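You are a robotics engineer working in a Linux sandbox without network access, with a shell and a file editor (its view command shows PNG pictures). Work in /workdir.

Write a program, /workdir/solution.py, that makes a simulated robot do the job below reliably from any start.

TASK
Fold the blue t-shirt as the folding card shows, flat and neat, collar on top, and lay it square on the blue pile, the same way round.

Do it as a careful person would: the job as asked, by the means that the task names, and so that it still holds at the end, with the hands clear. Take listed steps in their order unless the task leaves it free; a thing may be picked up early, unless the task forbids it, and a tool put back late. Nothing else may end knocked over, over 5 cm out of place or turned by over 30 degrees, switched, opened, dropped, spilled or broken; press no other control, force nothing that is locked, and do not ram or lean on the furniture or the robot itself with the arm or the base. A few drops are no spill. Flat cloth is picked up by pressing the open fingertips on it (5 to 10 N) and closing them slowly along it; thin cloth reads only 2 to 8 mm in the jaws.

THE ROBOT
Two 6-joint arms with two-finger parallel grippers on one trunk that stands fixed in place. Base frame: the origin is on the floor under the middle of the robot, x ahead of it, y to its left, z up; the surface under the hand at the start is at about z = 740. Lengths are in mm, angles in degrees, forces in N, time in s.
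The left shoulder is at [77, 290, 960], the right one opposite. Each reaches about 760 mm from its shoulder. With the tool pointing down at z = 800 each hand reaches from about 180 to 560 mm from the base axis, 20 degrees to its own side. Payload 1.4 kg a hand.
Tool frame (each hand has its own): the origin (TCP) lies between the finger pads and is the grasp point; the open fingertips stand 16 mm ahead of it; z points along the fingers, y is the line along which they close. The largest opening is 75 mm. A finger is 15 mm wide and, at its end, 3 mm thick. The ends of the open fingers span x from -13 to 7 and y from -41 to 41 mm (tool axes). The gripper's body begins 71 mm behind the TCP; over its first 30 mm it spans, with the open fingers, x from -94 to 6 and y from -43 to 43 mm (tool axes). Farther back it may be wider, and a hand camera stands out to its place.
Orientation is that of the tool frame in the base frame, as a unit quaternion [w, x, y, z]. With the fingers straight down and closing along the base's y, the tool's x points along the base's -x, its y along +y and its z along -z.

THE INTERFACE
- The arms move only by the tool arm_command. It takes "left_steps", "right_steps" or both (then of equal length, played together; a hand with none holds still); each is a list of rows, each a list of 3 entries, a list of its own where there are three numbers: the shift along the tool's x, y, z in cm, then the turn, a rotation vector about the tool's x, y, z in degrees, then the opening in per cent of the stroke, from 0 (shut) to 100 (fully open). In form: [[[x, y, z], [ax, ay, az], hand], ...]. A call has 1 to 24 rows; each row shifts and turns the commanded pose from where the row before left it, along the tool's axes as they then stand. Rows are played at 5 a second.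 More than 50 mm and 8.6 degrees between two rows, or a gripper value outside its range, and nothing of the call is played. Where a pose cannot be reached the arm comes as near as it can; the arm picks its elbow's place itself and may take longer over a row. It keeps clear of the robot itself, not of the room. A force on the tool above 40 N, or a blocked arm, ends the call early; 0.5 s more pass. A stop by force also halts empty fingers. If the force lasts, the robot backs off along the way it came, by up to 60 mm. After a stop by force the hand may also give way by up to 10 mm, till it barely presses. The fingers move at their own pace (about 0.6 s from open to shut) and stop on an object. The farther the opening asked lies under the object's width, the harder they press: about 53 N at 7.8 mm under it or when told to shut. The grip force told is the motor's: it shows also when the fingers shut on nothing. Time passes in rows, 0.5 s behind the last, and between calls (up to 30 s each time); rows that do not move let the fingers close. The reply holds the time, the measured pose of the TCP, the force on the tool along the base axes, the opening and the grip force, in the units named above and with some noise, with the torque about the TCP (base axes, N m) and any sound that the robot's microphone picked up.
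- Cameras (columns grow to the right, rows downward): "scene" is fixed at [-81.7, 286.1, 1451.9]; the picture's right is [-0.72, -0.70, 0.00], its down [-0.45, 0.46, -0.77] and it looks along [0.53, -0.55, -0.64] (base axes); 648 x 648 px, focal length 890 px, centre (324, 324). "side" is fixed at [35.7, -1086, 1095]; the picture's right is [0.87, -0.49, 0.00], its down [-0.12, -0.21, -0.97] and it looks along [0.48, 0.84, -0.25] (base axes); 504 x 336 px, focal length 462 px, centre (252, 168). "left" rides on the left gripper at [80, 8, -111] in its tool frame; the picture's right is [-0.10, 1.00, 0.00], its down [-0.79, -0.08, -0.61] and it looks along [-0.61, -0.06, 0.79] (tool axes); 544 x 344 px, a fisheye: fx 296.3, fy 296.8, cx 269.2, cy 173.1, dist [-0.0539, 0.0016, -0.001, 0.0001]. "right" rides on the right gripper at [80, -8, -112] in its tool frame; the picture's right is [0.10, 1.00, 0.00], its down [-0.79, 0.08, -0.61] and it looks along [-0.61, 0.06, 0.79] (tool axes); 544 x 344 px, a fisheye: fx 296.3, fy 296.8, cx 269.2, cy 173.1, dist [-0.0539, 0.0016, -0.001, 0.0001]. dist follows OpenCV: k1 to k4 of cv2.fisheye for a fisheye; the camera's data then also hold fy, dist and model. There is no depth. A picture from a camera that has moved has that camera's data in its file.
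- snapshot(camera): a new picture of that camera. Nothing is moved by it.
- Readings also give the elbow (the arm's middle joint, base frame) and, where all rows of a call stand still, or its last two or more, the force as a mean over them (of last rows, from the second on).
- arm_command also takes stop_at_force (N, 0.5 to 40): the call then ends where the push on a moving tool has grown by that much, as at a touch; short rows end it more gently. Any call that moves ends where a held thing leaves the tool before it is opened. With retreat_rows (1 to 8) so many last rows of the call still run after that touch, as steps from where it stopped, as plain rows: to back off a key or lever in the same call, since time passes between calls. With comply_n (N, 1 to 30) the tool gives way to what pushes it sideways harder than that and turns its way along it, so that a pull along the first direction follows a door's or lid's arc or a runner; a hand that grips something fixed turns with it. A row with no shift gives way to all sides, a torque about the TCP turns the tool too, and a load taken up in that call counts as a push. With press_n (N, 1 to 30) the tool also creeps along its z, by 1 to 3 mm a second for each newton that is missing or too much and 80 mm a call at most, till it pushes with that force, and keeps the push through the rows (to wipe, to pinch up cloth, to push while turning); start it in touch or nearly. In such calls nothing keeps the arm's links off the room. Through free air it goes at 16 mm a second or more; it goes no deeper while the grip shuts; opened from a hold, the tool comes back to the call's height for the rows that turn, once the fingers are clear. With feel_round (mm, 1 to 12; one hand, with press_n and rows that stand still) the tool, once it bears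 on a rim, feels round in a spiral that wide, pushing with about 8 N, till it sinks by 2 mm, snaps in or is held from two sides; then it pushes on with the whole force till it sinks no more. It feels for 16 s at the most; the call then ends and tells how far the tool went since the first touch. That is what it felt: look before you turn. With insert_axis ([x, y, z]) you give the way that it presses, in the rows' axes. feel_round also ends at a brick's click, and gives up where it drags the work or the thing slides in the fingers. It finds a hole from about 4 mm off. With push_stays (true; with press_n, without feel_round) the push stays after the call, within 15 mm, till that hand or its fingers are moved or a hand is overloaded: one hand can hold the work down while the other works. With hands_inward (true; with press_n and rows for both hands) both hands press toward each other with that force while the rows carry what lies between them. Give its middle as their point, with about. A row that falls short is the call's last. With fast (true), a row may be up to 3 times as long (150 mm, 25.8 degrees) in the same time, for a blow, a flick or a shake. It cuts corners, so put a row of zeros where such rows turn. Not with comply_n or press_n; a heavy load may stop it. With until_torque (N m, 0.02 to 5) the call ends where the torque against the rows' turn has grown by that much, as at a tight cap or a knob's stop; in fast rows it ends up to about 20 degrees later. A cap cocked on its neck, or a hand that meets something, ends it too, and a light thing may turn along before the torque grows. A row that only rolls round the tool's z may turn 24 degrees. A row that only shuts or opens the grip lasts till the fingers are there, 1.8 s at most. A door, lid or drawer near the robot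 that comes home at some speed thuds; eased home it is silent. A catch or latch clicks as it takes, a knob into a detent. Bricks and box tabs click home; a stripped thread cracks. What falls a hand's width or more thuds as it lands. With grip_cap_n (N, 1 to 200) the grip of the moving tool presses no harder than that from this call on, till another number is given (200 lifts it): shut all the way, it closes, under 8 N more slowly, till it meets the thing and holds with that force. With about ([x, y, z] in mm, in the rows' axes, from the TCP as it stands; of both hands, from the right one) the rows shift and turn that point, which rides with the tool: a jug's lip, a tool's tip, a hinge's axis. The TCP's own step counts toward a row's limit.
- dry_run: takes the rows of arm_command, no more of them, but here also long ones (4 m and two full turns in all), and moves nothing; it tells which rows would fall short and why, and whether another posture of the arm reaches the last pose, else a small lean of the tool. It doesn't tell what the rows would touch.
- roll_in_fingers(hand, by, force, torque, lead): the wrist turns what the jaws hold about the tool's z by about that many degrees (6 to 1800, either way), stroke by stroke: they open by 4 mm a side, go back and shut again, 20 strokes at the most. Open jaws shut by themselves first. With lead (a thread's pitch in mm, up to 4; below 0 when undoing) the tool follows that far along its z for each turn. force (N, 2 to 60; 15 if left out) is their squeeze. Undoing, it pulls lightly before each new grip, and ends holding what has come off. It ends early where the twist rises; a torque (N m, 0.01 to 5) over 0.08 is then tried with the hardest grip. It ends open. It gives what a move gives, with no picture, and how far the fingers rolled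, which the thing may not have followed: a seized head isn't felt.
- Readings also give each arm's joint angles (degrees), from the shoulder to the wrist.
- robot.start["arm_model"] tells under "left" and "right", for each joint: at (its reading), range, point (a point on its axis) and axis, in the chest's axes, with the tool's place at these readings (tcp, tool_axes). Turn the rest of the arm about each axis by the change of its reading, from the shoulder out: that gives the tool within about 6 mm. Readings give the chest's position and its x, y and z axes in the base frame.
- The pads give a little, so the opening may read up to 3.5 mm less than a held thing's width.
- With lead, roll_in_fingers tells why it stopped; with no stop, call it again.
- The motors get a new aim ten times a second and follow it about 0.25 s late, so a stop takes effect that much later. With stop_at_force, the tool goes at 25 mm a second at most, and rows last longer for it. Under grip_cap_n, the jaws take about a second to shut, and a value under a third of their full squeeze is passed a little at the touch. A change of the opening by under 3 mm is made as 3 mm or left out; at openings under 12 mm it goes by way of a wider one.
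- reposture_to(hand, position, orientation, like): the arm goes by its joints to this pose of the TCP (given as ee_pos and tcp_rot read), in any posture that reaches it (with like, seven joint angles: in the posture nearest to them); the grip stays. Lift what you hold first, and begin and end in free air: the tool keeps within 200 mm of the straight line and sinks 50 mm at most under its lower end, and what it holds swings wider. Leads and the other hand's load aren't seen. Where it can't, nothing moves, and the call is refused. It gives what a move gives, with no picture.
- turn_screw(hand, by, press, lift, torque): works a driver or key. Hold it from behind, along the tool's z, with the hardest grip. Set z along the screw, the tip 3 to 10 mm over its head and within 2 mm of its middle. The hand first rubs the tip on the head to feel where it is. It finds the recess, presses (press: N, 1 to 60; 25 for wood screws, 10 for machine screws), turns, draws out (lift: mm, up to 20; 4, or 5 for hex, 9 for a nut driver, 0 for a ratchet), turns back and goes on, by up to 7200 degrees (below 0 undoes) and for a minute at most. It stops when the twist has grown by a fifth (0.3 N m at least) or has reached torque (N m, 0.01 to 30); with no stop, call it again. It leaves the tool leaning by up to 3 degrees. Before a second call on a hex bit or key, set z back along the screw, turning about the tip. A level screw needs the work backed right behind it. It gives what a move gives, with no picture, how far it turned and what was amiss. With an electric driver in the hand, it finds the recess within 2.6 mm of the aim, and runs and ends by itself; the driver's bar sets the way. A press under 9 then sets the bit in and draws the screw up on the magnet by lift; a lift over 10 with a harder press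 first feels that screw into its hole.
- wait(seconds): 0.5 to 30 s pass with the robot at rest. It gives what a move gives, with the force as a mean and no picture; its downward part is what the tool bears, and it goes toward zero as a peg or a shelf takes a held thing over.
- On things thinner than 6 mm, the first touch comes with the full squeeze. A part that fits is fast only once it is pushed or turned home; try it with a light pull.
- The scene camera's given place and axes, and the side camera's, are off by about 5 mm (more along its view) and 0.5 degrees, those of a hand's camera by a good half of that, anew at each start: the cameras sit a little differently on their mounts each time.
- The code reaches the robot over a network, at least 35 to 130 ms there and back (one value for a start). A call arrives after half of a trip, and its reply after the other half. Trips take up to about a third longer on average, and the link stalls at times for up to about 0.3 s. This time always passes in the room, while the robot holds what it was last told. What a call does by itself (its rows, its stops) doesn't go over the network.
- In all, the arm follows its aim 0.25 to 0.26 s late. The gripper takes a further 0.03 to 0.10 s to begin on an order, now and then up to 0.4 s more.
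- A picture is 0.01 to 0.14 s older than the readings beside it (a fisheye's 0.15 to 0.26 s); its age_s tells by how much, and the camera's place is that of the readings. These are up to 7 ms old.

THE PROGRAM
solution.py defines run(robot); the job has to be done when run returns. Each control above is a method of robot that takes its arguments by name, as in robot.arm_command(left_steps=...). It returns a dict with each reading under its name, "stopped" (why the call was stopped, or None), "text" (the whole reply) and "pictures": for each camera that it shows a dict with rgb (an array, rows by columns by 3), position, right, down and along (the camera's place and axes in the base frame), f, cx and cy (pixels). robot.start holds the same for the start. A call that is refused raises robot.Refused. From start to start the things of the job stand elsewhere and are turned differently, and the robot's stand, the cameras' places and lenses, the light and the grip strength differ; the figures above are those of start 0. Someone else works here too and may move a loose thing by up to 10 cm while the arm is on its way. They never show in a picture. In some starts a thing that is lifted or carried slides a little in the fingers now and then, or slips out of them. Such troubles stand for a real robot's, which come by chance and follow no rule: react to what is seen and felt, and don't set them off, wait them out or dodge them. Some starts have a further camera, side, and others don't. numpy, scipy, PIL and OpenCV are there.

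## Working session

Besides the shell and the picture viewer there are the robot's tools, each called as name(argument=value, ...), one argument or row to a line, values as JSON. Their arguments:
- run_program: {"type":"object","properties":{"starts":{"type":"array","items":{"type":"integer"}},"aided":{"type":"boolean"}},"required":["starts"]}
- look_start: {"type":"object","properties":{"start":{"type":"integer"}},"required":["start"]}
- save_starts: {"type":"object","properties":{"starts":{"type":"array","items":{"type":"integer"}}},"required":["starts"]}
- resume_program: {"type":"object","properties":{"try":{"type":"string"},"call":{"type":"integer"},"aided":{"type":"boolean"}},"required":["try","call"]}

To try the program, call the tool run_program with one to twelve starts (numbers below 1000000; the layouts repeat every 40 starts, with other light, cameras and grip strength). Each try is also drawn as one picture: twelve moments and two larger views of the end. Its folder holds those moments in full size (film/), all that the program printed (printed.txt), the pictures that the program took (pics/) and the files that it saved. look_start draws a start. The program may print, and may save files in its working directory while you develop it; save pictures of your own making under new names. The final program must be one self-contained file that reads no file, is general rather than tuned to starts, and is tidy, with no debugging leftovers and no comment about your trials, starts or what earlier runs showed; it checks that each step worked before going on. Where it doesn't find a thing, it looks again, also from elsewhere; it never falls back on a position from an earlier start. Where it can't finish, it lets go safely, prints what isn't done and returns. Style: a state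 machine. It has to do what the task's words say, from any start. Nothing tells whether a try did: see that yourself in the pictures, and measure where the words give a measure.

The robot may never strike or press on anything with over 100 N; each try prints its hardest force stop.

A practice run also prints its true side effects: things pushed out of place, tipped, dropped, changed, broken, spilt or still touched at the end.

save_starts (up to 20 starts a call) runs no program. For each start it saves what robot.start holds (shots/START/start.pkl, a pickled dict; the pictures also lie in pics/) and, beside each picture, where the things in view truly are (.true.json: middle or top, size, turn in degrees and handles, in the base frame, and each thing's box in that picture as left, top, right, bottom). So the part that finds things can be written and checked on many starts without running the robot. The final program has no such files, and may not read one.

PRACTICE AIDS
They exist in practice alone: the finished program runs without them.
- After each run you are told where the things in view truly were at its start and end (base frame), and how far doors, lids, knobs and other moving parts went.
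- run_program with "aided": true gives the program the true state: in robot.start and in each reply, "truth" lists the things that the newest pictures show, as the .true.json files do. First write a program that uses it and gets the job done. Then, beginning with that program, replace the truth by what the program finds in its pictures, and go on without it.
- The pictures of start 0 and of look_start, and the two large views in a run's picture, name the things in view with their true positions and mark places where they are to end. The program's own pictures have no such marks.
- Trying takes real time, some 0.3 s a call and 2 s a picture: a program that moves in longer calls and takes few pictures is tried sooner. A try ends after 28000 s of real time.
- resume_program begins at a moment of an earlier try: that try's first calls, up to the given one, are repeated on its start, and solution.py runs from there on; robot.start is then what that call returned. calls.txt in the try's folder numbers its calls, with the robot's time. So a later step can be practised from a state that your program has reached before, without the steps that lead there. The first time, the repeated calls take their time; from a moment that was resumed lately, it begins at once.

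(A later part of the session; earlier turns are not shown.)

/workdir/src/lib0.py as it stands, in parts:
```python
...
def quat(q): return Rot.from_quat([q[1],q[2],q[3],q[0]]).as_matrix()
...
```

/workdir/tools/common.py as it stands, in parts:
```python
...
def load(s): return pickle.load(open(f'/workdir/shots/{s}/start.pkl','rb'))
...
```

```bash
cd /workdir; for f in common.py pv.py t9.py fake.py lay.py sum.sh; do echo "--- $f"; cat tools/$f; done; ls runs | head -100 | tr '\n' ' '; ls runs/015_start24 | tr '\n' ' '; ls shots/0 shots/0/pics
```

```text
--- common.py
import pickle,json,numpy as np,cv2,glob,os
np.set_printoptions(precision=1, suppress=True, linewidth=200)
def load(s): return pickle.load(open(f'/workdir/shots/{s}/start.pkl','rb'))
def truth(s):
    th={}
    for f in glob.glob(f'/workdir/shots/{s}/pics/*.true.json'):
        for t in json.load(open(f))['things']: th[(t['name'],tuple(t['centre']))]=t
    sh=[t for t in th.values() if 'neck' in t][0]
    pl=sorted([t for t in th.values() if 'folded' in t['name']],key=lambda t:-t['centre'][2])
    return sh,pl
def loadpic(f):
    f=f[:-4] if f.endswith('.png') else f
    c=json.load(open(f+'.json')); c={k:(np.array(v) if isinstance(v,list) else v) for k,v in c.items()}
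    c['rgb']=cv2.imread(f+'.png')[:,:,::-1].copy(); return c
def proj(c,P):
    d=P-c['position']; x=d@c['right']; y=d@c['down']; z=d@c['along']
    if c.get('model')=='fisheye':
        r=np.hypot(x,y)+1e-9; t=np.arctan2(r,z); k=c['dist']; t2=t*t
        s=t*(1+t2*(k[0]+t2*(k[1]+t2*(k[2]+t2*k[3]))))/r
        s=np.where(t<1.3,s,1e3)
        return np.stack([c['cx']+c['f']*x*s,c['cy']+c['fy']*y*s],-1)
    z=np.where(z>1,z,1e-3)
    return np.stack([c['cx']+c['f']*x/z,c['cy']+c['f']*y/z],-1)
def top(c,z=742,x0=100,x1=950,y0=-750,y1=650,res=2):
    X,Y=np.meshgrid(np.arange(x1,x0,-res),np.arange(y1,y0,-res),indexing='ij')
    uv=proj(c,np.stack([X,Y,np.full(X.shape,z)],-1).astype(float)).astype(np.float32)
    return cv2.remap(np.ascontiguousarray(c['rgb'][:,:,::-1]),uv[...,0],uv[...,1],cv2.INTER_LINEAR)
def shirt_frame(sh):
    oc=np.array(sh['own_corners'])[:,:2]; hm=(oc[0]+oc[1])/2; v=(oc[1]-oc[0])+(oc[2]-oc[3]); v/=np.linalg.norm(v)
    return hm,np.array([v[1],-v[0]]),v
--- pv.py
# pv.py out H run 'starts' tag[:k] ... : one row per tag; hand pictures are turned upright and cropped; scene pictures cropped round the pile (or CTR)
import sys; sys.path.insert(0,'/workdir/tools'); from common import *
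out,H,run=sys.argv[1],int(sys.argv[2]),sys.argv[3]; rows=[]; crop=[float(x) for x in os.environ.get('CROP','.15,.85,.2,1').split(',')]
for group in sys.argv[4].split('/'):
  for tag in sys.argv[5:]:
    ims=[]; t,k=(tag.split(':')+['-1'])[:2]
    for s in group.split():
        fs=sorted(glob.glob(f'/workdir/runs/{run}_start{s}/p_{t}*.pkl'),key=lambda f:f[-7:]); W=int(H*544*(crop[1]-crop[0])/344/(crop[3]-crop[2]))
        if not -len(fs)<=int(k)<len(fs): ims.append(np.zeros((H,W,3),np.uint8)); continue
        c=pickle.load(open(fs[int(k)],'rb')); im=c['rgb'][:,:,::-1]; c={k:np.array(v) if isinstance(v,(list,tuple)) else v for k,v in c.items()}
        if c.get('model')=='fisheye': im=im[::-1,::-1]; h,w=im.shape[:2]; im=im[int(crop[2]*h):int(crop[3]*h),int(crop[0]*w):int(crop[1]*w)]
        else:
            ctr=np.array(truth(int(s)%40)[1][0]['centre'])+[0,0,float(os.environ.get('DZ',70))]; u=proj(c,ctr); r=c['f']*float(os.environ.get('RAD',170))/np.linalg.norm(ctr-c['position'])
            im=cv2.getRectSubPix(np.ascontiguousarray(im),(int(2*r*W/H),int(2*r)),(float(u[0]),float(u[1])))
        im=cv2.resize(im,(W,H),interpolation=cv2.INTER_AREA if im.shape[0]>H else cv2.INTER_CUBIC).astype(np.float32); im=np.clip(im*min(2,215/np.percentile(im[...,0:3].max(2),85)),0,255).astype(np.uint8)
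        cv2.putText(im,f'{s} {tag}',(3,13),0,.45,(0,255,255),1); ims.append(im)
    rows.append(np.hstack(ims))
w=max(r.shape[1] for r in rows); cv2.imwrite(out,np.vstack([np.pad(r,((0,0),(0,w-r.shape[1]),(0,0))) for r in rows]))
--- t9.py
import sys; sys.path.insert(0,'/workdir/tools'); from common import *
for k in range(3): exec(open(f'/workdir/src/lib{k}.py').read())
def sdist(poly,Q):
    a=poly; d=np.roll(poly,-1,0)-a; r=Q[:,None]-a; t=np.clip(dot(r,d)/dot(d,d),0,1); dist=np.linalg.norm(r-t[...,None]*d,axis=-1).min(1)
    cross=((a[:,1]>Q[:,None,1])!=(a[:,1]+d[:,1]>Q[:,None,1]))&(r[...,0]<r[...,1]*d[:,0]/np.where(d[:,1]==0,1e-9,d[:,1]))
    return np.where(cross.sum(1)%2,-dist,dist)
CAM={'left':np.array([80,8,-111.]),'right':np.array([80,-8,-112.])}
def tool(c,h):
    s=1 if h=='left' else -1; M=np.array([[-.10*s,1,0],[-.79,-.08*s,-.61],[-.61,-.06*s,.79]]); R=Rot.from_matrix(np.array([c['right'],c['down'],c['along']]).T@M).as_matrix()
    return c['position']-R@CAM[h],R
def camfit(c,h,F):
    D=rays(c,edges(c)); D=D[::max(1,len(D)//400)]; p,R=tool(c,h)
    def res(x,D):
        E=rot(x[3:],1); o=p+x[:3]+E@(c['position']-p); d=D@E.T
        return np.minimum(*[sdist(SHIRT,(on_plane(o,d,TABLE+z)-F.o)@np.c_[F.u,F.v]) for z in(1,5)])
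    x=np.zeros(6)
    for gate in(45,30,15,8,5):
        k=abs(res(x,D))<gate; s=least_squares(lambda x:np.r_[res(x,D[k])/2,x/[8,8,8,5,5,5]],x,loss='soft_l1'); x=s.x
    sd=np.sqrt(np.diag(np.linalg.inv(s.jac.T@s.jac))); q=ik(h,p,R)[0]
    return 'n%3d rms %.1f dp %s rot %s tool %s sd %s q %s'%(k.sum(),res(x,D[k]).std(),x[:3].round(0),x[3:],R.T@x[3:],sd.round(0),q.round(0))
if __name__=='__main__':
  for s in (3,17,24,25,28,7):
    r=load(s); F=true_shirt([truth(s)[0]])
    for h in HANDS:
        print(s,h[0],'start',camfit(r['pictures'][h],h,F).replace('. ',' '))
        if h=='right':
          for run in('014',):
            f=sorted(glob.glob(f'/workdir/runs/{run}_start{s}/p_hover_right_*.pkl'))[:1]
            if f: print(s,h[0],'hover',camfit(pickle.load(open(f[0],'rb')),h,F).replace('. ',' '))
--- fake.py
# runs solution.py against a robot that only follows its commands (kinematic check)
import sys,os; sys.path.insert(0,'/workdir/tools'); sys.path.insert(0,'/workdir'); from common import *
from scipy.spatial.transform import Rotation as Rot
os.makedirs('/tmp/fake_start%s'%sys.argv[1],exist_ok=True); os.chdir('/tmp/fake_start%s'%sys.argv[1])
import solution as S
class R:
    def __init__(s,n):
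        s.start=load(n); sh,pl=truth(n); s.start['truth']=[sh]+pl; s.r=dict(s.start); s.r['text']=''; s.r['stopped']=None
    def arm_command(s,**k):
        s.r=dict(s.r)
        for h in S.HANDS:
            p=np.array(s.r[h+'_ee_pos'],float); Rm=S.quat(s.r[h+'_tcp_rot'])
            for d,a,g in k.get(h+'_steps',[]): p=p+Rm@np.array(d)*10; Rm=Rm@S.rot(a,1)
            q=Rot.from_matrix(Rm).as_quat(); s.r[h+'_ee_pos']=p; s.r[h+'_tcp_rot']=np.r_[q[3],q[:3]]
        s.r['time_s']+=.5+.2*max(len(k.get(h+'_steps',[])) for h in S.HANDS); return s.r
    def snapshot(s,camera): return s.r
S.local_shift=lambda *a,**k:np.zeros(3); S.repair=lambda *a:None; S.show_truth=lambda *a:None
S.true_box=lambda t,F:np.array([[222,90],[222,-90],[440,90],[440,-90.]])-(0 if abs(F.o[0]-400)>1 else np.array([331,0]))
S.run(R(int(sys.argv[1])))
--- lay.py
import sys; sys.path.insert(0,'/workdir/tools'); from common import *
for k in range(3): exec(open(f'/workdir/src/lib{k}.py').read())
run=sys.argv[1]
for s in map(int,sys.argv[2].split()):
    L=pickle.load(open(f'/workdir/runs/{run}_start{s}/log.pkl','rb')); P=true_pile(truth(s%40)[1]); print('==',s)
    k0=max(i for i,l in enumerate(L) if l[0]=='lift')
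    for l in L[k0-1:]:
        if l[0] in('transit',): continue
        o=l[0].ljust(8)
        for h in HANDS:
            R=quat(l[2][h+'_tcp_rot']); t=np.array(l[2][h+'_ee_pos'])+R@TIP; c=l[1][h][0]+l[1][h][1]@TIP; f=lambda p:np.array([p@P.u,p@P.v,p[2]]).round().astype(int)
            o+=' %s e%s A%s |'%(f(t-P.o),f(t-c),(angles(R)-[P.ang,0,0]).round().astype(int))
        print(o)
--- sum.sh
for d in runs/$1_*; do echo "== $d $(grep -c '!reach' $d/log.txt) reach, $(grep -c 'stopped\|out of reach' $d/log.txt) short; gaps $(grep ' close ' $d/log.txt | grep -o ' g[0-9.]*' | tr -d '\n'); $(grep -o 't[0-9.]* real[0-9]*' $d/log.txt | tail -1)"; grep -h "$2" $d/log.txt | cut -c1-${3:-170}; done
003_start3 004_start0 004_start9 005_start17 005_start20 005_start24 005_start25 005_start28 005_start3 006_start0 006_start17 006_start3 007_start13 007_start19 007_start4 007_start6 008_start11 008_start17 008_start24 008_start25 008_start28 008_start29 008_start3 008_start7 009_start17 009_start20 009_start23 009_start24 009_start25 009_start28 009_start3 009_start34 009_start7 010_start17 010_start20 010_start23 010_start24 010_start25 010_start28 010_start3 010_start34 010_start7 011_start23 012_start23 013_start23 014_start11 014_start17 014_start20 014_start23 014_start24 014_start25 014_start28 014_start29 014_start3 014_start34 014_start38 014_start7 015_start17 015_start20 015_start23 015_start24 015_start25 015_start28 015_start29 015_start31 015_start33 015_start35 015_start38 015_start7 016_start0 calls.txt cmd_001.pkl cmd_002.pkl cmd_003.pkl cmd_004.pkl cmd_005.pkl cmd_006.pkl cmd_007.pkl cmd_008.pkl cmd_009.pkl cmd_010.pkl cmd_011.pkl cmd_012.pkl cmd_013.pkl cmd_014.pkl cmd_015.pkl cmd_016.pkl cmd_017.pkl cmd_018.pkl cmd_019.pkl cmd_020.pkl cmd_021.pkl cmd_022.pkl cmd_023.pkl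 cmd_024.pkl cmd_025.pkl cmd_026.pkl cmd_027.pkl cmd_028.pkl cmd_029.pkl cmd_030.pkl cmd_031.pkl cmd_032.pkl cmd_033.pkl cmd_034.pkl cmd_035.pkl cmd_036.pkl cmd_037.pkl cmd_038.pkl cmd_039.pkl cmd_040.pkl cmd_041.pkl cmd_042.pkl cmd_043.pkl cmd_044.pkl cmd_045.pkl cmd_046.pkl cmd_047.pkl cmd_048.pkl cmd_049.pkl cmd_050.pkl cmd_051.pkl cmd_052.pkl cmd_053.pkl cmd_054.pkl cmd_055.pkl cmd_056.pkl cmd_057.pkl cmd_058.pkl f_pile.pkl f_sides.pkl f_staged.pkl f_up.pkl film film.png log.pkl log.txt p_close_left_048.pkl p_close_right_049.pkl p_down_left_045.pkl p_down_right_046.pkl p_hang_scene_052.pkl p_hover_left_012.pkl p_hover_left_021.pkl p_hover_right_004.pkl p_hover_right_022.pkl p_lay_scene_054.pkl p_pile_right_057.pkl p_pile_scene_058.pkl p_sides_left_018.pkl p_staged_right_041.pkl p_up_left_028.pkl p_up_right_034.pkl pics printed.txt solution.py shots/0:
pics
start.pkl

shots/0/pics:
000_left.json
000_left.png
000_left.true.json
000_right.json
000_right.png
000_right.true.json
000_scene.json
000_scene.png
000_scene.true.json
000_side.json
000_side.png
000_side.true.json
```

View /workdir/start0/pics/000_scene.png

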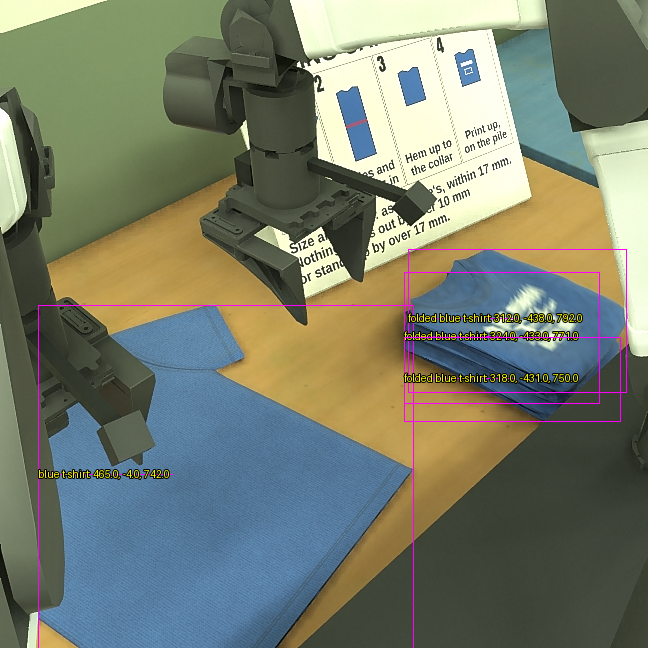

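```bash
cd /workdir; python3 tools/pv.py v/a1.png 200 015 "24 7 29 25" sides up_left staged hang lay pile_right pile_scene; cat runs/015_start24/log.txt | cut -c1-220 | tail -42; cat shots/0/pics/000_scene.true.json | head -c 2500
```

```text
#24 close t38.4 real267 | l [225 75 761] e[ 8 -10 10] r[-2 -2 0] F[-2 2 10] g3.6 | r [241 -80 761] e[ 9 10 11] r[ 2 -3 -0] F[-2 -2 10] g5.8 
   end left [-85.6  25.5  15.5] -52
   end right [ 94.4  25.5 -15. ] -12
#25 fold t42.6 real318 | l [576 110 788] e[-2 -6 10] r[-1 0 -0] F[-1 -0 2] g3.4 | r [590 -47 791] e[-1 4 13] r[ 0 -0 -0] F[-1 -0 2] g3.8 
   miss [array([-2.5, -5.7,  9.7]), array([-1.2,  4.1, 13.4])]
#26 release t44.5 real343 | l [582 116 838] e[ 4 1 -10] r[-0 0 -0] F[ 6 -1 1] g27.7 | r [591 -49 842] e[ 1 2 -5] r[1 0 0] F[6 2 1] g28.1 
#27 transit t48.3 real356 | r [ 294 -314 914] e[ 4 -4 -2] r[-1 -0 1] F[ 2 -1 1] g75.1 | l [461 27 933] e[ 6 4 -11] r[ 1 -1 -2] F[ 7 -3 1] g74.9 
up own [[73, -66, 34], [73, 49, 24], [2, -58, 12], [-8, 60, 11]] neck [93, -2, 3] corners [[-108, -95], [89, -84], [86, 90], [-116, 95]] top 787.0
#29 transit t50.7 real361 | l [298 327 914] e[-2 -3 -2] r[-1 1 2] F[3 0 1] g74.9 
shove {'right': array([65.3, 21. , -2.5])}
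#30 transit t53.6 real363 | r [523 19 852] e[ 2 -2 8] r[ 0 -1 -1] F[-8 -4 -1] g75.1 
#31 down t55.0 real374 | r [519 17 766] e[10 4 20] r[ 1 -2 -0] F[2 1 5] g75.1 
#32 slide t57.7 real418 | r [410 -34 766] e[14 8 9] r[ 2 -2 1] F[5 3 6] g75.1 
#33 up t58.8 real431 | r [404 -38 828] e[ 4 3 -9] r[ 1 -0 0] F[ 1 -0 0] g75.1 
shove {'right': array([132.3,   0. ,   0. ])}
#35 transit t61.8 real440 | r [408 -34 835] e[ -3 -3 -10] r[-1 2 -2] F[3 2 0] g75.1 
#36 down t63.3 real448 | r [409 -31 766] e[ 5 3 11] r[ 1 -1 -1] F[-1 -1 4] g75.1 
#37 slide t67.1 real520 | r [403 -36 767] e[-0 2 11] r[ 1 -1 3] F[-5 -4 2] g75.1 
#38 slide t70.8 real594 | r [394 -36 765] e[-2 10 9] r[2 1 3] F[4 3 5] g74.9 
#39 up t71.8 real612 | r [400 -35 830] e[ 0 5 -7] r[ 1 -1 1] F[-0 -0 0] g75.1 
#40 transit t73.9 real619 | r [375 -42 949] e[3 1 5] r[ 0 -2 -2] F[-4 -2 -2] g75.1 
staged own [[110, -40, 33], [86, 69, 21], [34, -48, 11], [2, 65, 10]] neck [112, 27, 3] corners [[85, 114], [-112, 75], [-64, -108], [126, -54]] top 784.0
bundle -166.48746936421398 99.50439688777577 87.75
left [-76.5  28.    0. ] -47
right [103.5  28.    0. ] -47
#42 transit t78.1 real626 | l [463 53 837] e[2 6 4] r[ 0 -1 2] F[-4 3 1] g43.9 | r [ 498 -101 837] e[ 2 -3 4] r[-1 -1 -2] F[-5 -1 -1] g43.9 
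#43 hover t79.1 real627 | l [463 52 806] e[2 4 7] r[ 0 -0 1] F[0 0 1] g43.9 | r [ 497 -100 805] e[-0 -1 7] r[-1 -0 -0] F[-0 0 0] g43.9 
#44 down t80.4 real637 | l [457 48 762] e[ 25 -16 38] r[-4 -5 0] F[ 0 3 12] g43.7 | r [ 494 -100 762] e[17 11 36] r[ 3 -3 -0] F[ 0 -0 11] g43.9 
   miss [array([-4.8,  0.5,  9. ]), array([-2.8, -1.2,  8.5])]
#47 close t82.7 real674 | l [453 44 762] e[ 31 -17 31] r[-5 -6 -0] F[ 3 0 11] g6.8 | r [ 487 -100 763] e[19 14 31] r[ 4 -3 -1] F[ 4 -0 10] g7.7 
    lift trouble 0 {'left': array([-66.4,  37.5,  -0.3]), 'right': array([103.4,  27.9,  -7.4])}
#50 lift t85.9 real723 | l [ 366 23 1045] e[ 4 -3 -6] r[-1 -1 -1] F[ 1 0 -1] g6.5 | r [ 402 -122 1054] e[4 1 1] r[ 1 -1 0] F[2 0 3] g7.4 
    swing trouble 0 {'left': array([-60.4,  61. ,  -0.3]), 'right': array([ 99.4,   5.9, -11.9])}
#51 swing t90.3 real772 | l [ 408 -248 1034] e[-4 4 8] r[-0 -0 -1] F[-1 2 1] g6.5 | r [ 454 -387 1036] e[-6 8 2] r[ 2 0 -0] F[-6 2 -3] g7.2 
    lay trouble 0 {'left': array([-78.9,  43.5,  -9.3]), 'right': array([88.4,  2.4, 22.6])}
#53 lay t94.4 real829 | l [ 227 -320 850] e[ 4 0 16] r[-1 -1 2] F[0 1 2] g6.5 | r [ 272 -453 840] e[-2 8 3] r[ 1 -0 -0] F[-1 3 2] g7.0 
   miss [array([ 4.5,  0.2, 16.2]), array([-1.8,  8.7,  2.7])]
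    release trouble 0 {'left': array([-64.9,  40.5, -10.3]), 'right': array([83.4, -3.1, 19.1])}
#55 release t102.3 real905 | l [ 202 -283 893] e[ -2 2 -11] r[ 1 0 -1] F[ 1 -4 1] g36.4 | r [ 282 -495 899] e[-0 4 -8] r[ 1 0 -0] F[-0 0 -1] g36.0 
#56 transit t106.1 real911 | l [303 328 915] e[ 3 -2 -1] r[ 0 -1 1] F[-4 0 -1] g75.1 | r [ 308 -375 981] e[-0 -0 -7] r[1 1 2] F[-1 -0 -2] g75.1 
pile own [[21, 73, 14], [35, -108, 8], [19, 28, 9], [-10, -56, 14]] neck [77, -11, 2] corners [[-130, -79], [54, -118], [75, 81], [-119, 90]] top 844.0
pile [([335.0, -365.0, 792.0], -71.0), ([346.0, -364.0, 771.0], -70.0), ([338.0, -359.0, 750.0], -72.0)]
{"time_s": 0.0, "things": [{"name": "blue t-shirt", "centre": [465.0, -4.0, 742.0], "corners": [[268.0, -211.0, 742.0], [625.0, -231.0, 743.0], [531.0, 265.0, 743.0], [207.0, 117.0, 742.0]], "top_z": 748.0, "own_corners": [[268.0, -211.0, 742.0], [207.0, 117.0, 742.0], [531.0, 265.0, 743.0], [625.0, -231.0, 743.0]], "lies_open": 1.0, "neck": [664.0, 34.0, 742.0], "box": [38, 305, 413, 648]}, {"name": "folded blue t-shirt", "centre": [312.0, -438.0, 792.0], "size": [189.0, 229.0, 21.0], "yaw": -84.0, "tilt": 0, "foot_top_z": [782.0, 802.0], "box": [408, 249, 626, 392]}, {"name": "folded blue t-shirt", "centre": [324.0, -433.0, 771.0], "size": [189.0, 229.0, 21.0], "yaw": -83.0, "tilt": 0, "foot_top_z": [758.0, 783.0], "box": [404, 272, 599, 403]}, {"name": "folded blue t-shirt", "centre": [318.0, -431.0, 750.0], "size": [189.0, 229.0, 21.0], "yaw": -85.0, "tilt": 0, "foot_top_z": [738.0, 762.0], "box": [404, 337, 620, 421]}]}
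```

View /workdir/v/a1.png

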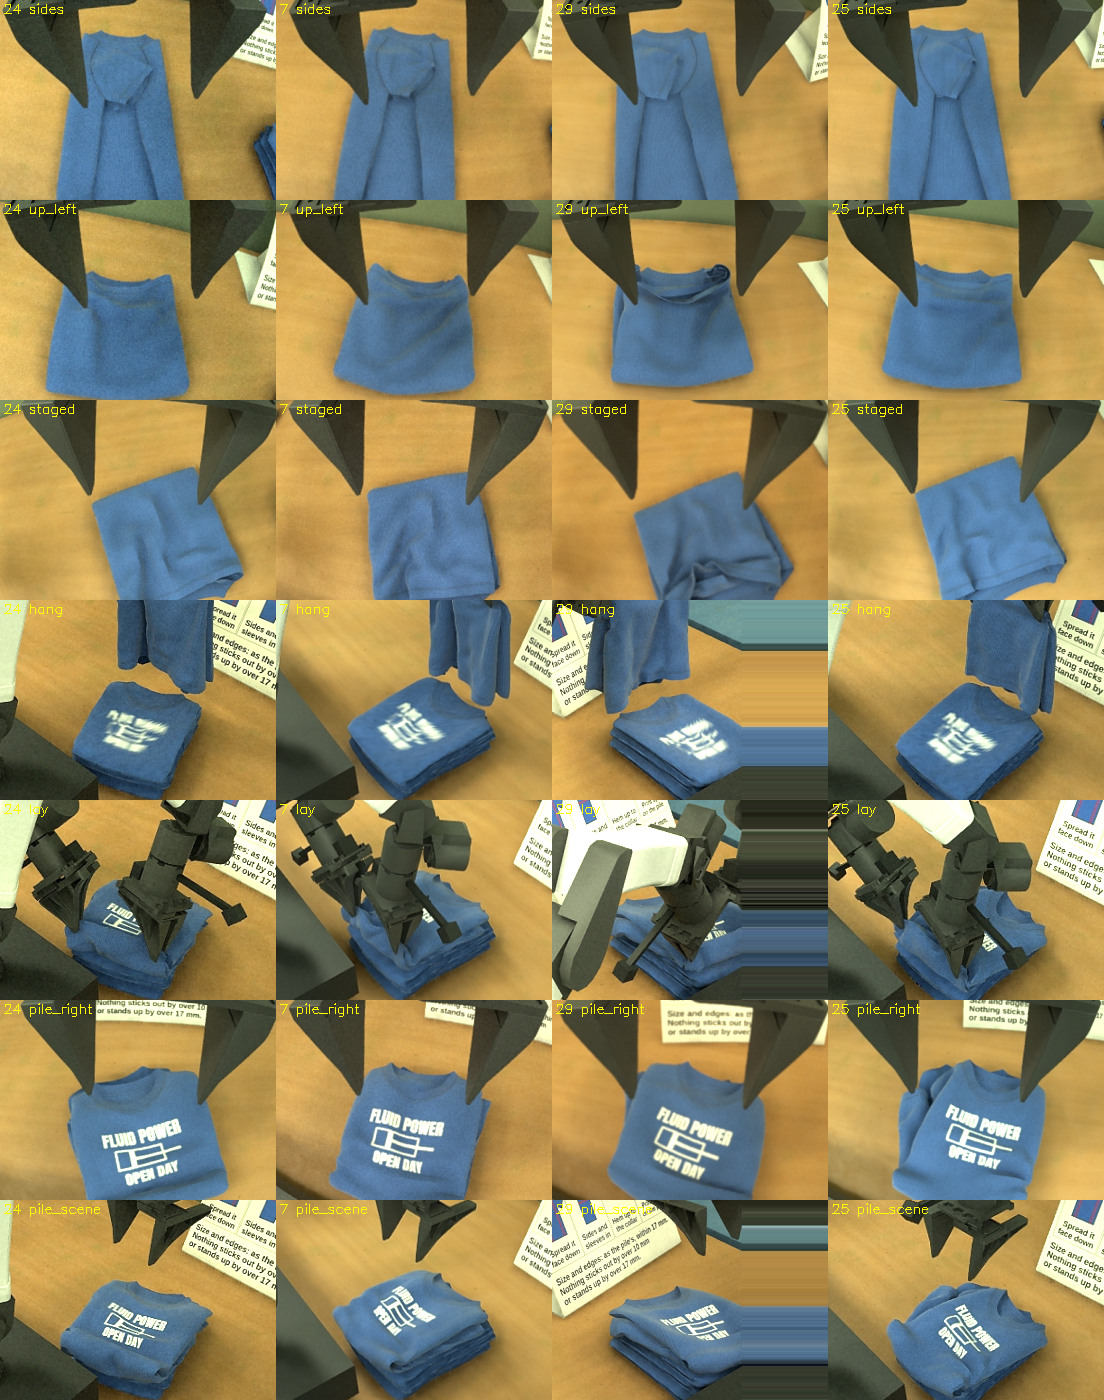

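```bash
cd /workdir; cat > tools/t10.py <<'E'
import sys; sys.path.insert(0,'/workdir/tools'); from common import *
for k in range(2): exec(open(f'/workdir/src/lib{k}.py').read())
print(open('runs/015_start24/calls.txt').read()[:600])
for h in HANDS:
  for d in sorted(glob.glob('runs/015_*'))[:7]:
    L=pickle.load(open(d+'/log.pkl','rb')); X=[];Y=[]
    for a,b in zip(L,L[1:]):
        if b[0] not in('transit','hover','swing','lift','up'): continue
        q0=ik(h,*a[1][h])[0]; q1=ik(h,*b[1][h])[0]; qm=ik(h,np.array(b[2][h+'_ee_pos']),quat(b[2][h+'_tcp_rot']))[0]
        if np.abs(q1-q0).max()<.5: continue
        X.append(q1-q0); Y.append(qm-q1)
    X=np.array(X);Y=np.array(Y); o=''
    for j in range(6):
        p=Y[X[:,j]>4,j]; m=Y[X[:,j]<-4,j]; f=lambda v:np.median(v) if len(v) else np.nan
        o+=' | %5.2f %5.2f'%(f(p),f(m))
    print(h[0],d[-2:],o)
E
python3 tools/t10.py; python3 -c "
import pickle;r=pickle.load(open('shots/0/start.pkl','rb'));print(r.keys());print(r['arm_model']['left']);print({k:v for k,v in r['pictures']['left'].items() if k!='rgb'})"
```

```text
1 1.5 s arm_command
2 3.6 s arm_command
3 4.8 s arm_command
4 4.9 s snapshot
5 6.2 s arm_command
6 8.1 s arm_command
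7 11.3 s arm_command
8 13.3 s arm_command
9 16.2 s arm_command
10 18.1 s arm_command
11 19.4 s arm_command
12 19.5 s snapshot
13 20.8 s arm_command
14 22.6 s arm_command
15 26.0 s arm_command
16 27.9 s arm_command
17 29.9 s arm_command
18 30.1 s snapshot
19 33.7 s arm_command
20 34.9 s arm_command
21 35.0 s snapshot
22 35.2 s snapshot
23 36.5 s arm_command
24 38.4 s arm_command
25 42.6 s arm_command
26 44.5 s arm_command
27 48.3 s arm_command
28 48.4 s snapshot
29 50.7 s arm_com
l 17  | -0.15  0.11 | -1.92  1.11 | -0.63  1.51 | -1.03  1.59 |  0.02  1.42 | -2.04  1.04
l 20  | -0.08  0.47 | -1.41  0.38 | -0.05  1.65 | -1.50  0.84 | -0.41  1.07 | -1.57  1.57
l 23  | -2.28  0.04 | -0.85  1.07 | -0.63  0.33 | -0.70  0.94 |  0.20  1.19 | -1.73  1.09
l 24  | -0.09  0.35 | -1.60  0.93 | -0.09  1.61 | -1.54  0.48 | -0.66  1.09 | -1.48  1.08
l 25  |  0.12 -0.08 | -0.96  0.82 | -0.44  0.75 | -1.09  1.41 | -0.33  1.01 | -1.48  1.21
l 28  | -0.31  0.34 | -0.96  1.11 | -0.58  3.13 | -1.50  0.62 |  1.00  1.24 | -1.58  1.24
l 29  | -0.02  0.09 | -1.15  1.01 | -0.18  0.98 | -1.45  0.98 | -0.09  0.84 | -1.48  1.24
r 17  | -0.09  0.21 | -1.02  1.60 | -0.36  0.13 | -0.87  0.65 | -1.11  0.82 | -1.58  1.40
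r 20  | -0.15  0.34 | -1.49  0.94 | -0.32  1.41 | -1.28  0.34 | -1.10 -0.14 | -2.78  1.44
r 23  |  0.10  0.31 | -0.92  1.16 | -0.42  0.14 | -0.85  0.68 | -0.70  0.27 | -1.18  1.66
r 24  | -0.22  0.03 | -1.19  0.76 | -0.37  0.76 | -0.96  0.78 | -0.89  0.60 | -1.57  1.51
r 25  | -0.17  0.11 | -1.22  1.25 | -0.30  1.18 | -0.82  0.09 | -1.29  0.23 | -1.62  1.66
r 28  | -0.35  0.46 | -0.47  1.41 |  0.99  5.31 | -5.73 -1.13 | -1.21 -0.20 | -1.15  1.17
r 29  | -0.29  0.39 | -1.26  1.04 | -0.64  0.84 | -0.72  0.57 | -1.10  0.96 | -1.29  1.61
dict_keys(['stopped', 'text', 'time_s', 'left_ee_pos', 'left_tcp_rot', 'left_ft_force', 'left_moment', 'left_finger_gap', 'left_finger_force', 'left_joint angles', 'left_elbow', 'right_ee_pos', 'right_tcp_rot', 'right_ft_force', 'right_moment', 'right_finger_gap', 'right_finger_force', 'right_joint angles', 'right_elbow', 'chest position', 'chest axes', 'pictures', 'arm_model'])
{'at': [31.34, 15.87, 0.0, 87.88, 76.25, 89.3, 30.66], 'range': [[-148.0, 173.0], [-88.0, 118.0], [0.0, 0.0], [2.0, 175.0], [-88.0, 88.0], [2.0, 178.0], [-118.0, 118.0]], 'point': [[60.0, 300.0, -40.9], [77.1, 289.6, 0.0], [77.1, 289.6, 0.0], [138.7, 252.0, 253.9], [354.2, 120.8, 254.0], [387.9, 100.3, 180.0], [353.9, 120.5, 144.7]], 'axis': [[0.0, 0.0, -1.0], [0.5202, 0.8541, 0.0], [0.0, 0.0, 0.0], [0.5202, 0.8541, 0.0], [0.5202, 0.8541, 0.0], [0.8541, -0.5202, 0.0], [0.0064, 0.0105, 0.9999]], 'slides': [False, False, False, False, False, False, False], 'tcp': [309.1, 119.6, 14.0], 'tool_axes': [[-0.9999, 0.012, 0.0063], [0.012, 0.9999, -0.0105], [-0.0064, -0.0105, -0.9999]]}
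{'position': array([ 230.9,  129. , 1086.3]), 'right': array([ 0.11  ,  0.9939, -0.0107]), 'down': array([ 0.7904, -0.081 ,  0.6072]), 'along': array([ 0.6026, -0.0752, -0.7945]), 'f': 296.3, 'cx': 269.2, 'cy': 173.1, 'fy': 296.8, 'dist': array([-0.0539,  0.0016, -0.001 ,  0.0001]), 'model': 'fisheye', 'age_s': 0.216}
```

```bash
cd /workdir; grep -h -i "reach" runs/016_start0/printed.txt runs/016_start0/log.txt 2>/dev/null | cut -c1-400 | head -4; python3 - <<'E'
import pickle,glob,re
seen={}
for f in glob.glob('runs/01[45]*/log.pkl'):
    for l in pickle.load(open(f,'rb')):
        s=l[2]['stopped']
        if s: seen.setdefault(re.sub(r'[\d.]+','N',s),(f,l[0],s,[k for k in l[2] if not k.startswith(('left_','right_','chest'))]))
for v in seen.values(): print(v)
E
grep -h "out of reach" runs/015*/log.txt | cut -c1-330 | head -3; grep -h " close " runs/0{08,09,10,14}*/log.txt | grep -o ' g[0-9.]*' | sort -k1.3n | uniq -c | head -30 | tr '\n' ' '
```

```text
out 2.0 [308. 120. 985.] [ 466. -165.  948.] None ['right hand out of reach, approached as far as the arm can: row 3 (row 3: joint 4 at its end (1 is at the shoulder); short by 32.0 mm and 0.0 degrees)'] ['stopped', 'text', 'time_s', 'right hand out of reach, approached as far as the arm can', "left joints allow a turn about the tool's z of", "right joints allow a turn about the tool's z of", 'tru
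out 3.9 [307. 120. 986.] [ 472. -164.  953.] None ['right hand out of reach, approached as far as the arm can: row 1 (row 1: joint 4 at its end (1 is at the shoulder); short by 43.0 mm and 0.0 degrees)'] ['stopped', 'text', 'time_s', 'right hand out of reach, approached as far as the arm can', "right joints allow a turn about the tool's z of", 'truth', 'pictures']
in 6.3 [307.  76. 989.] [323. -70. 948.] None ['left hand out of reach, approached as far as the arm can: row 3 (row 3: the arm would meet the other arm; short by 15.0 mm and 0.0 degrees)', 'right hand out of reach, approached as far as the arm can: row 3 (row 3: the arm would meet the other arm; short by 19.0 mm and 0.0 degrees)'] ['stopped', 'text', 'time_s', 'left hand out of reach, approached 
right hand would fall short: row 4, 5, 6, 7, 8 (row 4: joint 4 at its end (1 is at the shoulder); short by 47.0 mm and 0.0 degrees; no clear posture reaches the last pose from here)
('runs/014_start38/log.pkl', 'close', 'stopped in row 5 (left hand): the held thing left the tool; the commanded pose is now the measured one', ['stopped', 'time_s', "left joints allow a turn about the tool's z of", 'stopped in row 5 (left hand)', 'truth'])
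('runs/014_start7/log.pkl', 'close', 'stopped in row 5 (right hand): the held thing left the tool; the commanded pose is now the measured one', ['stopped', 'time_s', "right joints allow a turn about the tool's z of", 'stopped in row 5 (right hand)', 'truth'])
('runs/015_start33/log.pkl', 'close', 'stopped in row 7 (left hand): the arm was blocked; the commanded pose is now the measured one', ['stopped', 'time_s', "left joints allow a turn about the tool's z of", 'stops so far', 'stopped in row 7 (left hand)', 'truth'])
('runs/015_start33/log.pkl', 'down', 'stopped in row 1 (left hand): the arm was blocked (hand on the other arm); the commanded pose is now the measured one', ['stopped', 'time_s', 'left hand out of reach, approached as far as the arm can', "left joints allow a turn about the tool's z of", "right joints allow a turn about the tool's z of", 'stops so far', 'stopped in row 1 (left hand)', 'truth'])
    ['left hand out of reach, approached as far as the arm can: row 19 (row 19: the arm is stretched; short by 13.0 mm and 1.0 degrees)']
    ["left hand out of reach, approached as far as the arm can: row 3 (row 3: the arm would meet the robot's body; short by 5.0 mm and 1.0 degrees)"]
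    ['left hand out of reach, approached as far as the arm can: row 1 (row 1: the arm would meet the other arm; short by 12.0 mm and 2.0 degrees)', 'right hand out of reach, approached as far as the arm can: row 1 (row 1: the arm would meet the other arm; short by 10.0 mm and 1.0 degrees)']
     20  g0.0       1  g0.5       1  g0.7       2  g0.9       3  g1.2       1  g1.3       2  g1.4      11  g1.6       4  g1.7      11  g1.8       9  g1.9      12  g2.0       9  g2.1       7  g2.2       6  g2.3       3  g2.4       3  g2.5       2  g2.6       3  g2.7       6  g2.8       4  g2.9       4  g3.0       4  g3.1       3  g3.2       1  g3.3       5  g3.4       1  g3.5       1  g3.6       1  g3.7       1  g3.8 
```

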